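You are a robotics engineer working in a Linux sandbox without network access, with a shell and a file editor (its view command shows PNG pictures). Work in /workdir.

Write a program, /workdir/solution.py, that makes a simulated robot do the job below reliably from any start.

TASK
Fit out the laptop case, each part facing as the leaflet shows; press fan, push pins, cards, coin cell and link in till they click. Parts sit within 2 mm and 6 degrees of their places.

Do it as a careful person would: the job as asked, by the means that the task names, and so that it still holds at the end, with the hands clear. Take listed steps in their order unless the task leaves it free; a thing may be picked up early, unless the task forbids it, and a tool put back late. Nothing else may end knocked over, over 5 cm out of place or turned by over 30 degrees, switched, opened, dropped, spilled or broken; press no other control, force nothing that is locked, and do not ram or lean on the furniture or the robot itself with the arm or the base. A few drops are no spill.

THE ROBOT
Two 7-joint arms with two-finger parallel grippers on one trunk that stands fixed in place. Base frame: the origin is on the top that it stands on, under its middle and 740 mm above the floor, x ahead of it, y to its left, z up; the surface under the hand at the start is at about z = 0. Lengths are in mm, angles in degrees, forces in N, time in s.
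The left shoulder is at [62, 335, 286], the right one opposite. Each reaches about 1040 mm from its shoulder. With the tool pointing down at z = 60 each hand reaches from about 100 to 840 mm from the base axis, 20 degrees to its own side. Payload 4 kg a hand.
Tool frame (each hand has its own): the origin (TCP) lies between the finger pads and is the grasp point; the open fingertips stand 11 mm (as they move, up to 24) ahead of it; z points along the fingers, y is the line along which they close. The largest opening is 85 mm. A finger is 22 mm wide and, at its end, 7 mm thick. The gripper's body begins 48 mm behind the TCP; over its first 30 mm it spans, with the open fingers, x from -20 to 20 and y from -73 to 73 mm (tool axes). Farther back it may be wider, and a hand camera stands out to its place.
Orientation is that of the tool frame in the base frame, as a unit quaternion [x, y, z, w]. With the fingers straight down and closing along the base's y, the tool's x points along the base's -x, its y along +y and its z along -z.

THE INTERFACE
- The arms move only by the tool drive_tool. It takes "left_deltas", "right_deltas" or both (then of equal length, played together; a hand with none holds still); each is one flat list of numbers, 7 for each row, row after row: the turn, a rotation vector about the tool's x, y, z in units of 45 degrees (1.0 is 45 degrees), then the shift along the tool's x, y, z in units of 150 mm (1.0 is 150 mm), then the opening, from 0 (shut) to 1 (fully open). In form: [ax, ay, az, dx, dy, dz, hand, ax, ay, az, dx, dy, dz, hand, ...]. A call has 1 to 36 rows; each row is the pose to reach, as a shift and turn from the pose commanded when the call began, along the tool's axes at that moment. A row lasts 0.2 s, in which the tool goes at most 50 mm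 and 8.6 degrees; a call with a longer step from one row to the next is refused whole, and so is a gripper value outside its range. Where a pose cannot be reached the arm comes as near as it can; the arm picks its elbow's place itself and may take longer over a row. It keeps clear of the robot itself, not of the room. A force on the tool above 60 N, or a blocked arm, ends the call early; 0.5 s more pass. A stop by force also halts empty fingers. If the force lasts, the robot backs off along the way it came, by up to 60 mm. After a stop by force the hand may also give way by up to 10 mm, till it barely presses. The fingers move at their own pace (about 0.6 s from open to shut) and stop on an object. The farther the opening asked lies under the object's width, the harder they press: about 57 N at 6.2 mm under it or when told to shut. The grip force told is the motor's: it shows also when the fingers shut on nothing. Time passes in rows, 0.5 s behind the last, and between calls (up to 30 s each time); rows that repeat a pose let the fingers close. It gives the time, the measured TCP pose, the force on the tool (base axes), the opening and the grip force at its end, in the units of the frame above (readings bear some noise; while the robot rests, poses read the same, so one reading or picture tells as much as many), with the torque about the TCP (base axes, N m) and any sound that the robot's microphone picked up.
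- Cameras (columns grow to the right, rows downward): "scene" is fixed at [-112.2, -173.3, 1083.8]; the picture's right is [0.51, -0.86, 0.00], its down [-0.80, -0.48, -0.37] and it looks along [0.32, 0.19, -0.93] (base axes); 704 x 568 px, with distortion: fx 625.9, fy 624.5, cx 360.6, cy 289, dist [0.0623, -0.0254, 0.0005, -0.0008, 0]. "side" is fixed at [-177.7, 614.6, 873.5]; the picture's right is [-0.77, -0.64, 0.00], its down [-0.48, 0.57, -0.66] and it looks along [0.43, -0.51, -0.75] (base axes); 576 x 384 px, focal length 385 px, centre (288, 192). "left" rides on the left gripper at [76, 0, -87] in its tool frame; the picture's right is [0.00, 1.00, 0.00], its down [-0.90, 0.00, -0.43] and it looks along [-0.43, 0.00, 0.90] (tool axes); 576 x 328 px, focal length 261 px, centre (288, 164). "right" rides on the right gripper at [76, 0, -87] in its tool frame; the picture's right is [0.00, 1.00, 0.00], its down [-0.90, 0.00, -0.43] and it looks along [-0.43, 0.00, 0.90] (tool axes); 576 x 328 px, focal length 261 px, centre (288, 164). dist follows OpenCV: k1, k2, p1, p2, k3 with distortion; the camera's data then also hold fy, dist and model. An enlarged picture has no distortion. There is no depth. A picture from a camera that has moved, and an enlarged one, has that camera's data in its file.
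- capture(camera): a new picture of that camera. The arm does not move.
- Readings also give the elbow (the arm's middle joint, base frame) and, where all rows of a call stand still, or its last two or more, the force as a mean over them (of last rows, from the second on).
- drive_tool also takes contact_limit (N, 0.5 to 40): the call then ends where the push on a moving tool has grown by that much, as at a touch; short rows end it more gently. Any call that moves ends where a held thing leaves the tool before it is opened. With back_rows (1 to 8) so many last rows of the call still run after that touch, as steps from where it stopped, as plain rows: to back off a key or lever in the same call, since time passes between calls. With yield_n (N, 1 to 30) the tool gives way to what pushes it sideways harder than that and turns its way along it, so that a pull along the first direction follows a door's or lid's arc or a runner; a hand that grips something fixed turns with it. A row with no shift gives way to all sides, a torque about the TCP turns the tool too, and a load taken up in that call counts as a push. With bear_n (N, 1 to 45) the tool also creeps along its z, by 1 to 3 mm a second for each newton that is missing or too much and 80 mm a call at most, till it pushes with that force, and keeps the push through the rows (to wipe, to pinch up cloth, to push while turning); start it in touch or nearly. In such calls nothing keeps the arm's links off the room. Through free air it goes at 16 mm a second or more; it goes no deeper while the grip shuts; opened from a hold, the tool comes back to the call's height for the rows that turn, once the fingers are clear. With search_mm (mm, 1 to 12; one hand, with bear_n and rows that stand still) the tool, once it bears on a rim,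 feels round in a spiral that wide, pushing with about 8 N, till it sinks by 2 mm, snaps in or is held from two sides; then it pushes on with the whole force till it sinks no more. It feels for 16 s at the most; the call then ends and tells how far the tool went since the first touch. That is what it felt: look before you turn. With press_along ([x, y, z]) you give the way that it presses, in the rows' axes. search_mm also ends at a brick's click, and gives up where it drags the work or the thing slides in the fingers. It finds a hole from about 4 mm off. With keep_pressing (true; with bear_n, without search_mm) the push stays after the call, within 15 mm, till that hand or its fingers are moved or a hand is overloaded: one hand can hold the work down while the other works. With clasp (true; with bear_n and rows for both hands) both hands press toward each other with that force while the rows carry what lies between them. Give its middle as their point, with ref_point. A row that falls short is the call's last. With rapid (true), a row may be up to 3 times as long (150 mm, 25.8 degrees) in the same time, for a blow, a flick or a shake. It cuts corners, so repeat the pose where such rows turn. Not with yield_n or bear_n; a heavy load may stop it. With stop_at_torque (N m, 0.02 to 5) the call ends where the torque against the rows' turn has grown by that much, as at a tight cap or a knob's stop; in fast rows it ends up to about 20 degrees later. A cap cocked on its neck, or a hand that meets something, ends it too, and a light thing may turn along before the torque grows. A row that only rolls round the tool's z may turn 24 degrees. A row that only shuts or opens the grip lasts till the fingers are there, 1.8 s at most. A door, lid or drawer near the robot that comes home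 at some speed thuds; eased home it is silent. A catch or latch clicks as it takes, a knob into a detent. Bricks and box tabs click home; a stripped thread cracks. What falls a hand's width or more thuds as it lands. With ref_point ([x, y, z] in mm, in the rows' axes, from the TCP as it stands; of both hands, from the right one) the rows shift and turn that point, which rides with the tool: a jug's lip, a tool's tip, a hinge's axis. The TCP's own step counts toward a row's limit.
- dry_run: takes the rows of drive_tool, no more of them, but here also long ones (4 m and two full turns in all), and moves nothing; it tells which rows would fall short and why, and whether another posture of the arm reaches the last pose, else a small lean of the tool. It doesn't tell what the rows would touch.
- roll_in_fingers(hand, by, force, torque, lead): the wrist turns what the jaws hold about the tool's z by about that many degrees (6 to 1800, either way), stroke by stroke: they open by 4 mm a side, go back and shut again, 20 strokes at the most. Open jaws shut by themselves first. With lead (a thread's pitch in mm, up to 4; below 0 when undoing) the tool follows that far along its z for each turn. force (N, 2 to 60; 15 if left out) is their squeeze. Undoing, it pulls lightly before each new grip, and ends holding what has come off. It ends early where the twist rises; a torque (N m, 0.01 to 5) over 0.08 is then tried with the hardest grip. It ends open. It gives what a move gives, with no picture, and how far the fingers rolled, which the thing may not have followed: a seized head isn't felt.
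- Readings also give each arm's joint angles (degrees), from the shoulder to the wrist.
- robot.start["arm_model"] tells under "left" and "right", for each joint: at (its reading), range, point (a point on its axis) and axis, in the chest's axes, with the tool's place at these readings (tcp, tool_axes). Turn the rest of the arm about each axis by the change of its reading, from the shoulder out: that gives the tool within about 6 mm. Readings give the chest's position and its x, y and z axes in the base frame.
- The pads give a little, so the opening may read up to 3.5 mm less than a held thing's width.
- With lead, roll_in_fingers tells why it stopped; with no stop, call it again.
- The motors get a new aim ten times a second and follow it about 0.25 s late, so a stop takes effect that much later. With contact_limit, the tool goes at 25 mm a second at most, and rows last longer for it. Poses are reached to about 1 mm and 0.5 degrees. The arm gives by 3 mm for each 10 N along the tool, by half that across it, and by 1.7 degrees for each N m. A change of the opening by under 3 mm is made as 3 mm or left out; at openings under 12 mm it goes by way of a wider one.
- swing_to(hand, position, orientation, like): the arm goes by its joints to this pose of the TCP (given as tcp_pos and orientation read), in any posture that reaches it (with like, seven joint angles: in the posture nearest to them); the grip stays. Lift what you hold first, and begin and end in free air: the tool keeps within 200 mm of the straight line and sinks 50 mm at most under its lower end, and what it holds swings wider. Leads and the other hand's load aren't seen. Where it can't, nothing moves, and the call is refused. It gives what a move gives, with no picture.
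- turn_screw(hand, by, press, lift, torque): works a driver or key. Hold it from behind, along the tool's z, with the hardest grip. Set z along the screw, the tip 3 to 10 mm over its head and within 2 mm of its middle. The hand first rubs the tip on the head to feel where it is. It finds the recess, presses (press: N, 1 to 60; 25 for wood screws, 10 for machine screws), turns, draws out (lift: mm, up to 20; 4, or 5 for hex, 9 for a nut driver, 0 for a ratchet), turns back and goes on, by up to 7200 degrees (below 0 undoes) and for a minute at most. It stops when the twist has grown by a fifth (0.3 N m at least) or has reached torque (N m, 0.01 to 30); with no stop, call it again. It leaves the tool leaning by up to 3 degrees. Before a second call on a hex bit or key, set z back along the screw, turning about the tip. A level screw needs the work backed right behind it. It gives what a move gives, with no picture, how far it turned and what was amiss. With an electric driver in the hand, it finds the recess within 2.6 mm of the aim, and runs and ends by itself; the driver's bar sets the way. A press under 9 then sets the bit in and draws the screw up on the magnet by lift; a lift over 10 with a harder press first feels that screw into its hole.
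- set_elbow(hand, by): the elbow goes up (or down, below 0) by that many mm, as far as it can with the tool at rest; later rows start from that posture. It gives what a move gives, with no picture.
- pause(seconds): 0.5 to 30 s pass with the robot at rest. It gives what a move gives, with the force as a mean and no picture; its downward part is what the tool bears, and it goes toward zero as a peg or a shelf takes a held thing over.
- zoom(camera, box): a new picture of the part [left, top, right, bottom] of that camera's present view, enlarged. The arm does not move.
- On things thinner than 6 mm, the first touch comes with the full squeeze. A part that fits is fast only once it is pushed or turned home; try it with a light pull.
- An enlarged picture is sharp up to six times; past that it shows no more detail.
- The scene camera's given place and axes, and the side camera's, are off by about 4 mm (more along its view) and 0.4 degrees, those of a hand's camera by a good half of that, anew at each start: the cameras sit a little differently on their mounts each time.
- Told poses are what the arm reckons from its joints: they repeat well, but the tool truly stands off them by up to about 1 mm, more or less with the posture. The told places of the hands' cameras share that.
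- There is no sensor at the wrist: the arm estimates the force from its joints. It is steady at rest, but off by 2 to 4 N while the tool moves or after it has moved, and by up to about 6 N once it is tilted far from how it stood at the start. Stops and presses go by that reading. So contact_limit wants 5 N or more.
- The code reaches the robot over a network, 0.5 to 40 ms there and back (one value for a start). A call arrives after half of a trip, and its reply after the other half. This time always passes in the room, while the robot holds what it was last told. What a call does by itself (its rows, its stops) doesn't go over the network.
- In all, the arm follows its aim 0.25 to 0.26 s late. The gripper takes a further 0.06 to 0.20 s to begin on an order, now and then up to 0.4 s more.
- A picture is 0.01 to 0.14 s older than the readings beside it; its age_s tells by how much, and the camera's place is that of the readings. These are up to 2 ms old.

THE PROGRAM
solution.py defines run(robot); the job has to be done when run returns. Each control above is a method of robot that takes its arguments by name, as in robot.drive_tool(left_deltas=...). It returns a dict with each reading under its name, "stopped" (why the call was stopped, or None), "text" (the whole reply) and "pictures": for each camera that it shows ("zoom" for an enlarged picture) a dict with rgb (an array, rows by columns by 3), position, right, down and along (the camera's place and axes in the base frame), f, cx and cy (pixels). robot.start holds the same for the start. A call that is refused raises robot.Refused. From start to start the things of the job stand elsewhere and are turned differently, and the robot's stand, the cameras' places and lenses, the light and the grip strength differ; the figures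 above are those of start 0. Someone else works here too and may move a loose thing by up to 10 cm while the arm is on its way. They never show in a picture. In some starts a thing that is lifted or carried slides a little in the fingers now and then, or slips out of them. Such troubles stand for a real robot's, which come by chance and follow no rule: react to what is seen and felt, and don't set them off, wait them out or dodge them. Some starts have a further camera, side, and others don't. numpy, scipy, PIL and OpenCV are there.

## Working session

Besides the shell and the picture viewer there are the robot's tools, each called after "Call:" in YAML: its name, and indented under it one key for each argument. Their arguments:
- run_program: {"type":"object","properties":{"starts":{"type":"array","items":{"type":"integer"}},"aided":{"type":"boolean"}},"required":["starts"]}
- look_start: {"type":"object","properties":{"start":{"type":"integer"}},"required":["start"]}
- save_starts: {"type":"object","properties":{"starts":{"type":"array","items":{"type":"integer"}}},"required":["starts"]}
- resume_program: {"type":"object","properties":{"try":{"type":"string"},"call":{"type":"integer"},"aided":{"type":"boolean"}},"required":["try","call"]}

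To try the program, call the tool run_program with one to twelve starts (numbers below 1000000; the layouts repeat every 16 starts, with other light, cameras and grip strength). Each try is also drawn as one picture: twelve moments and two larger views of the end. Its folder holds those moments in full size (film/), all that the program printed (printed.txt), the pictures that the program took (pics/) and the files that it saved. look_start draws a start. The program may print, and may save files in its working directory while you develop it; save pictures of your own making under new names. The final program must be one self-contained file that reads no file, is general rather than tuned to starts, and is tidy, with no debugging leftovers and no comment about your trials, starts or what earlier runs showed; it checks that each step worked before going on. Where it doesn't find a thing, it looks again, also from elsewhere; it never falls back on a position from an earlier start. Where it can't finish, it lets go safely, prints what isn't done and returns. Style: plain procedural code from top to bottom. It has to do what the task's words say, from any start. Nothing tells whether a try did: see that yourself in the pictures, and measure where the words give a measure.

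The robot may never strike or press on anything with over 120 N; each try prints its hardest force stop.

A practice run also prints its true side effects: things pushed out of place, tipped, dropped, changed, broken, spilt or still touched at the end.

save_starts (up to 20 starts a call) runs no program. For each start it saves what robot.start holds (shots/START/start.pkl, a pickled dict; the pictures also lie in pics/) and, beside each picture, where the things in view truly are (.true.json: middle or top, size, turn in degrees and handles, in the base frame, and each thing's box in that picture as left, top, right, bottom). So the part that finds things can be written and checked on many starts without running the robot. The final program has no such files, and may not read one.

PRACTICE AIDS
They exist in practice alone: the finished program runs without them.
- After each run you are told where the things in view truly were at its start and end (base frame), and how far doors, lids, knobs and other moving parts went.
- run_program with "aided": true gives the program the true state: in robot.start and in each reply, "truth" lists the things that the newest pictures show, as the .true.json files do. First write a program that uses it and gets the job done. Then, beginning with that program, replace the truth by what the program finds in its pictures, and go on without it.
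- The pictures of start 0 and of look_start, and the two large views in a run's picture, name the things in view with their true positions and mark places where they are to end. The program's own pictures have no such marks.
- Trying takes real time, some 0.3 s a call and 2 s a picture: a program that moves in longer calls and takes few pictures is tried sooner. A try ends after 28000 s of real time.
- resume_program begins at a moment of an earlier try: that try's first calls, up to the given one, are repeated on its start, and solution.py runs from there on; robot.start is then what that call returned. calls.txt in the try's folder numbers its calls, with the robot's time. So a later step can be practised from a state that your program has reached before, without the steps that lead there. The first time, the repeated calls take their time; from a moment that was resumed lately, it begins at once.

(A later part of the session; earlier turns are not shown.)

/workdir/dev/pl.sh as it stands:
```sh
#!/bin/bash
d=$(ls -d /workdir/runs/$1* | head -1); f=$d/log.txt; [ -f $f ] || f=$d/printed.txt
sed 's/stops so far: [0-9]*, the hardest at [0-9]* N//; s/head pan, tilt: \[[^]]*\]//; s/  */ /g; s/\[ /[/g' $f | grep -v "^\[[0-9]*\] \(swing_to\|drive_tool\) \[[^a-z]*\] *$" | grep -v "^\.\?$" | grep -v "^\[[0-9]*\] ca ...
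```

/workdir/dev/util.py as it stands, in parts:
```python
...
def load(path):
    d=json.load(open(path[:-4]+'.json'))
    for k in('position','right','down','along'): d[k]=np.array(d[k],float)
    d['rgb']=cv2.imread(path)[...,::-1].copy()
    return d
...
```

View /workdir/runs/018_start10/pics/373_side.png

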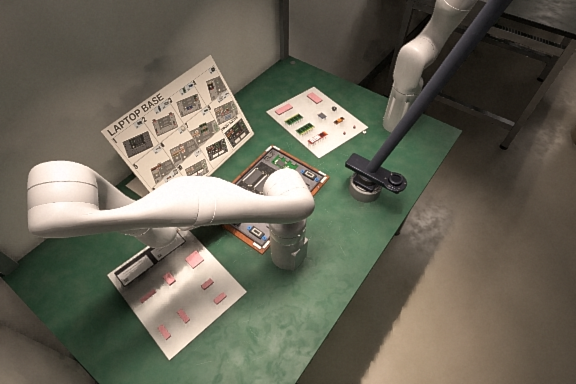

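```bash
cd /workdir; bash dev/pl.sh 017_start0 170 | awk '/====== 4/,/====== 5/' | grep -v seek | head -40; bash dev/pl.sh 017_start10 170 | awk '/====== 4/,/====== 5/' | grep -v seek| head -20;  bash dev/pl.sh 017_start10 170 | awk '/====== 12/,/====== 13/' | grep -v seek | head -30; bash dev/pl.sh 017_start0 170 | awk '/====== 12/,/====== 13/' | grep -v seek | head -30
```

```text
[1871] ====== 4 port
[1882] locate 126 port 0.84 [399.9 -372.8 13.1] yaw -88 lean 0.5 moved 1 TRUE(400,-373,17 yaw -88 tilt 0 z[13, 20])
[1882] PLAN right tilt 0 cost 0.2 (0, 0, True) rise 0.0 
[1886] lower short 0.42 lat [0.26 -0.28] F [0.6, 1.0, -2.4] False
[1888] failed: the part was not lifted
[1901] lower short 0.23 lat [0.19 0.65] F [-1.4, 1.3, -1.8] False
[1920] locate 128 port 0.71 [539.5 -263. 0.5] yaw 45 lean 0.4 moved 1 TRUE(539,-263,4 yaw 45 tilt 0 z[0, 7])
[1920] PLAN right tilt 0 cost 3.5 (0, 1, True) rise 1.0 
[1926] lower short 0.55 lat [0.3 0.24] F [-1.6, 0.2, -1.9] False
[1929] failed: the grip did not take
[1946] locate 130 port 0.72 [539.9 -263.4 0.5] yaw 45 lean 1.0 moved 0 TRUE(539,-263,4 yaw 45 tilt 0 z[0, 7])
[1946] PLAN right tilt 0 cost 3.55 (0, -1, True) rise 1.0 
[1951] lower short 0.33 lat [0.01 0.37] F [0.4, 1.5, -0.1] False
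[1954] picked 42.5 6.2
[1968] inhand 131 port [-0.6 -0.59 -0.06 0.35 -0.52 -0.04] [0.77]
[1970] failed: the part has slid too far in the fingers
[1982] lower short 0.5 lat [-0.08 0.49] F [0.1, 0.9, 0.1] False
[1991] locate 134 port 0.71 [540.1 -262.7 0.5] yaw -135 lean 0.5 moved 1 TRUE(540,-263,4 yaw -135 tilt 0 z[0, 7])
[1991] PLAN right tilt 0 cost 3.55 (0, -1, True) rise 1.0 
[1996] lower short -0.23 lat [-0.62 -0.22] F [-0.7, 2.3, -2.2] False
[1999] picked 42.5 5.1
[2006] inhand 135 port [-0.62 0.12 0.03 0.23 -0.58 0.04] [0.79]
[2009] lower short -0.42 lat [-0.12 0.03] F [1.0, 0.5, -2.5] False
[2016] CHECK 139 [0.5 0.71 1.4 ] [0.69 0.78] TRUE(263,-75,17 yaw -90 tilt 0 z[13, 20])
[2016] ====== 5 touchpad
[318] ====== 4 port
[336] locate 32 port 0.78 [376. -268.5 13.1] yaw -104 lean 0.6 moved 1 TRUE(377,-268,17 yaw -104 tilt 0 z[13, 20])
[336] PLAN right tilt 0 cost 0.14 (0, 0, True) rise 0.0 
[340] lower short 0.53 lat [0.07 0.01] F [-0.6, 0.8, 0.2] False
[343] failed: the grip did not take
[349] locate 34 port 0.77 [376.2 -267.6 12.9] yaw -105 lean 0.5 moved 1 TRUE(377,-267,17 yaw -104 tilt 0 z[13, 20])
[349] PLAN right tilt 0 cost 2.5 (0, 1, True) rise 0.0 
[354] lower short -0.25 lat [0.52 -0.31] F [-0.8, -0.2, 1.5] False
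[357] picked 44.0 16.1
[363] inhand 35 port [-0.09 -1.25 0.23 0.08 -0.36 -0.04] [0.78]
[366] lower short 1.85 lat [0.02 0.09] F [-2.0, 0.2, 2.4] False
[366] inhand 37 port [-0. 0.03 0.04 -0.03 -0.13 0.04] [0.75]
[370] lower short 1.76 lat [0.21 0.31] F [-1.0, 0.3, 4.5] False
[377] CHECK 41 [0.56 0.03 0.97] [0.75 0.82] TRUE(263,75,17 yaw -90 tilt 0 z[13, 20])
[377] ====== 5 touchpad
[2429] ====== 12 coin
[2443] locate 215 coin 0.96 [289.4 -257.9 13.9] yaw 75 lean 2.6 moved 9 TRUE(289,-257,15 yaw -105 tilt 0 z[13, 16])
[2443] PLAN right tilt 8 cost 2.03 (0, 0, True) rise 0.0 
[2447] lower short 0.39 lat [-0.08 0.06] F [-2.0, -1.1, -1.2] False
[2450] failed: the grip did not take
[2461] locate 217 coin 0.87 [288.9 -258.2 13.7] yaw -104 lean 0.5 moved 1 TRUE(289,-257,15 yaw -104 tilt 0 z[13, 16])
[2474] locate 219 coin 0.91 [289.6 -258.5 14.2] yaw -104 lean 6.0 moved 1 TRUE(289,-257,15 yaw -104 tilt 0 z[13, 16])
[2487] locate 221 coin 0.85 [289.6 -258.2 14.6] yaw -104 lean 3.8 moved 0 TRUE(289,-257,15 yaw -104 tilt 0 z[13, 16])
[2487] PLAN right tilt 8 cost 2.6 (1, 0, True) rise 0.0 
[2491] lower short -0.47 lat [-0.28 0.59] F [-1.0, -0.2, 0.6] False
[2494] failed: the grip did not take
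[2507] locate 223 coin 0.93 [289.3 -258.2 14.1] yaw -105 lean 2.3 moved 0 TRUE(289,-257,15 yaw -105 tilt 0 z[13, 16])
[2521] locate 225 coin 0.92 [289. -257.5 13.6] yaw -104 lean 1.0 moved 1 TRUE(289,-257,15 yaw -105 tilt 0 z[13, 16])
[2521] PLAN right tilt 8 cost 4.6 (2, 0, True) rise 0.0 
[2525] lower short 0.27 lat [0.01 -0.59] F [-0.4, 0.7, 0.1] False
[2528] picked 19.2 16.2
[2535] inhand 226 coin [-0.17 -0.11 0.48 -0. -0.56 -0.06] [0.9]
[2537] lower short 0.22 lat [-0.14 0.19] F [-0.6, 1.0, -0.2] False
[2547] CHECK 230 [0.31 1.4 1.83] [0.9 0.92] TRUE(229,263,18 yaw -91 tilt 0 z[17, 20])
[2553] lower short 1.03 lat [0.05 0.23] F [-0.2, -0.1, 1.7] False
[2557] drive_tool [229.43 261.74 42.01] [-1.2, -3.0, 10.9] | heard: snap
[2559] press right True [-1 -2 10]@[0.6 0.5 0.7] [-1 -3 11]@[0.3 -0.3 -0.6]SNAP
[2564] CHECK 233 [0.16 0.96 2.04] [0.95 0.91] TRUE(229,262,17 yaw -91 tilt 0 z[16, 19])
[2564] ====== 13 storage
[2708] ====== 12 coin
[2728] locate 240 coin 0.9 [304.7 -388.9 13.8] yaw -88 lean 2.0 moved 2 TRUE(304,-389,15 yaw -88 tilt 0 z[13, 16])
[2728] PLAN right tilt 0 cost 0.61 (0, 0, True) rise 0.0 
[2732] lower short 0.42 lat [-0.32 -0.11] F [-1.9, -0.2, -2.0] False
[2735] picked 20.0 15.7
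[2743] inhand 241 coin [-0.44 0.01 -0.09 -0.01 -0.45 -0.07] [0.66]
[2746] lower short 0.06 lat [0.17 -0.42] F [-0.6, 0.3, -0.4] False
[2754] CHECK 245 [0.14 1.85 0.95] [0.97 0.88] TRUE(230,111,18 yaw -103 tilt 0 z[17, 20])
[2760] lower short 0.01 lat [0.51 -0.27] F [0.3, 0.4, -2.0] False
[2763] drive_tool [231.06 111.49 42.67] [-1.8, -0.9, 10.3] heard: snap
[2766] press right True [0 -1 5]@[0.6 0.7 -0.2] [-2 -1 10]@[0.7 -0.1 -1.2]SNAP
[2771] CHECK 248 [0.05 0.63 1.35] [0.98 0.92] TRUE(230,111,17 yaw -103 tilt 0 z[16, 19])
[2771] ====== 13 storage
```

```bash
cd /workdir; cat dev/v5.py; cat dev/cases.py | cut -c1-600; cat dev/util.py; python3 - <<'E'
import json,glob
for k in range(16):
    s=set()
    for kk in range(k,48,16):
        for f in glob.glob(f'/workdir/shots/{kk}/pics/*.true.json'):
            for t in json.load(open(f))['things']:
                if t['name'] in('push pin',) : s.add(('pin',tuple(t['centre']),t['yaw'],t['tilt']))
                if 'board' in t['name'] and 'parts' in t['name']: s.add((t['name'],tuple(t['centre']),t['yaw'],tuple(t.get('size',()))))
    print(k,s)
E
```

```text
exec(open('/workdir/dev/lib.py').read())
def free_spots(radius):
    x,y=np.meshgrid(np.arange(*S['bench'][:,0],24),np.arange(*S['bench'][:,1],24)); P=np.stack([x,y,0*x],-1).reshape(-1,3); c=S['case'][:3,3]; d=np.abs(P-c)
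    ok=~((d[:,0]<120+radius)&(d[:,1]<174+radius))&~((d[:,0]<220+radius)&(d[:,1]<520+radius)&(d[:,1]>220-radius))&~((P[:,0]>c[0]+175-radius)&(d[:,1]<240+radius))
    ok&=(P[:,:2]>S['bench'][0]+radius).all(1)&(P[:,:2]<S['bench'][1]-radius).all(1)
    for b in ((0,0),(55,330),(55,-330)): ok&=norm(P[:,:2]-b,axis=1)>60+radius
    P=P[ok]; return P[np.argsort(norm(P-c,axis=1))]
for k in map(int,sys.argv[1].split(',')):
    wake(Fake(k)); cx,cy=CASES[k][:2]; S['case']=shift(cx,cy,0)@rz(-90); set_bench([(cx-390,cy-650),(cx+410,cy+650)]); S['leaflet']=S['case']@shift(0,175,0)
    S['things']=[dict(name=n,T=tidied(n,T),score=1) for n,T in layout(k)]; out=[]; t0=time.time()
    for i,(n,place,_) in enumerate(STEPS):
        c=[t for t in S['things'] if t['name']==n]
        if not c: continue
        O=[(plan_for(i,t['T']),t) for t in c]; O.sort(key=lambda o:o[0]['cost'] if o[0] else 99); o,t=O[0]
        if o:
            tl=180-lean(t['T']@o['grip'])
            if tl>20 or 'rest' in o or n=='pin' or len(sys.argv)>2: out.append(f"{n[:3]}:{o['hand'][0]}{tl:.0f}"+(f"/{headroom(o['seat']@o['grip'],o['width'],LET_GO,in_case()):.1f}" if 'seat' in o and (len(sys.argv)>2 or n=='pin') else '')+(f">({o['rest'][0,3]:.0f},{o['rest'][1,3]:.0f})" if 'rest' in o else ''))
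        else: out.append(f"{n.upper()}({t['T'][0,3]:.0f},{t['T'][1,3]:.0f})")
        S['things']=[u for u in S['things'] if u is not t]; S['placed'][i]=shift(*place)@(ry(-90) if n=='pin' else np.eye(4))
    print(k,*out,f'{time.time()-t0:.0f}s')
CASES={0: (241, 43, [455.0, 68.1, 247.4]), 1: (287, 205, [502.0, 399.4, 242.1]), 2: (291, -5, [454.4, 69.1, 268.5]), 3: (283, 1, [543.3, 6.2, 344.4]), 4: (281, 191, [427.6, 335.6, 319.9]), 5: (291, -201, [535.6, -93.8, 241.6]), 6: (289, 107, [433.5, 152.8, 292.5]), 7: (277, 107, [431.5, 159.6, 335.3]), 8: (289, -205, [372.1, -54.2, 250.1]), 9: (295, 193, [422.2, 342.4, 299.5]), 10: (239, 201, [449.9, 305.2, 263.5]), 11: (225, 49, [419.4, 189.0, 283.8]), 12: (291, 99, [476.7, 259.6, 328.7]), 13: (303, -197, [369.9, -70.9, 351.2]), 14: (281, 201, [432.2, 467.8, 248.7]), 15: (279, -201, [372.2, -
import numpy as np, cv2, json, glob, pickle, os
from scipy.spatial.transform import Rotation as Rot
def load(path):
    d=json.load(open(path[:-4]+'.json'))
    for k in('position','right','down','along'): d[k]=np.array(d[k],float)
    d['rgb']=cv2.imread(path)[...,::-1].copy()
    return d
def proj(pic,P):
    d=np.asarray(P,float)-pic['position']
    z=d@pic['along']; x=d@pic['right']/z; y=d@pic['down']/z
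    if 'dist' in pic:
        k1,k2,p1,p2,k3=pic['dist']; r2=x*x+y*y; s=1+k1*r2+k2*r2**2+k3*r2**3
        x,y=x*s+2*p1*x*y+p2*(r2+2*x*x), y*s+p1*(r2+2*y*y)+2*p2*x*y
    return np.stack([pic['cx']+pic['f']*x,pic['cy']+pic.get('fy',pic['f'])*y],-1)
def back(pic,uv,z):
    uv=np.asarray(uv,float)
    x=(uv[...,0]-pic['cx'])/pic['f']; y=(uv[...,1]-pic['cy'])/pic.get('fy',pic['f'])
    d=pic['along']+x[...,None]*pic['right']+y[...,None]*pic['down']
    return pic['position']+d*((z-pic['position'][2])/d[...,2])[...,None]
def show(path,rgb): cv2.imwrite(path,np.ascontiguousarray(rgb[...,::-1]))
def sheet(ims,cols):
    h=max(i.shape[0] for i in ims); w=max(i.shape[1] for i in ims)
    rows=(len(ims)+cols-1)//cols; out=np.zeros((rows*h,cols*w,3),np.uint8)
    for k,i in enumerate(ims): out[k//cols*h:k//cols*h+i.shape[0],k%cols*w:k%cols*w+i.shape[1]]=i
    return out
0 {('pin', (391.0, -96.0, 6.0), 44.0, 90), ('pin', (380.0, -427.0, 6.0), -64.0, 100)}
1 {('pin', (494.0, -294.0, 6.0), -26.0, 90), ('pin', (437.0, -259.0, 6.0), 41.0, 90)}
2 {('pin', (39.0, -162.0, 6.0), -133.0, 90), ('pin', (553.0, -472.0, 6.0), 79.0, 90)}
3 {('pin', (438.0, -189.0, 6.0), 107.0, 90), ('pin', (271.0, -531.0, 6.0), -57.0, 90)}
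4 {('pin', (156.0, -256.0, 12.0), 54.0, 90), ('pin', (322.0, -194.0, 12.0), 116.0, 90)}
5 {('pin', (490.0, -386.0, 6.0), 110.0, 90), ('pin', (532.0, -433.0, 6.0), 109.0, 90)}
6 {('pin', (231.0, -288.0, 12.0), -165.0, 90), ('pin', (464.0, -415.0, 6.0), -111.0, 90)}
7 {('pin', (329.0, -414.0, 6.0), -141.0, 90), ('pin', (119.0, -160.0, 6.0), -30.0, 90)}
8 {('pin', (174.0, -648.0, 12.0), 98.0, 90), ('pin', (576.0, -640.0, 6.0), -122.0, 90)}
9 {('pin', (494.0, -264.0, 6.0), 19.0, 90), ('pin', (207.0, -344.0, 6.0), -146.0, 90)}
10 {('pin', (129.0, -221.0, 7.0), 133.0, 180), ('pin', (47.0, -147.0, 6.0), -137.0, 90)}
11 {('pin', (296.0, -302.0, 12.0), 6.0, 90), ('pin', (43.0, -212.0, 6.0), -59.0, 90)}
12 {('pin', (439.0, -13.0, 6.0), -32.0, 90), ('pin', (139.0, -32.0, 6.0), -9.0, 90)}
13 {('pin', (439.0, -713.0, 6.0), -7.0, 90), ('pin', (438.0, -713.0, 6.0), -7.0, 90), ('pin', (121.0, -580.0, 6.0), -86.0, 90)}
14 {('pin', (210.0, -193.0, 12.0), -117.0, 90), ('pin', (125.0, -37.0, 6.0), 20.0, 90)}
15 {('pin', (520.0, -555.0, 6.0), 103.0, 90), ('pin', (340.0, -404.0, 6.0), 81.0, 90)}
```

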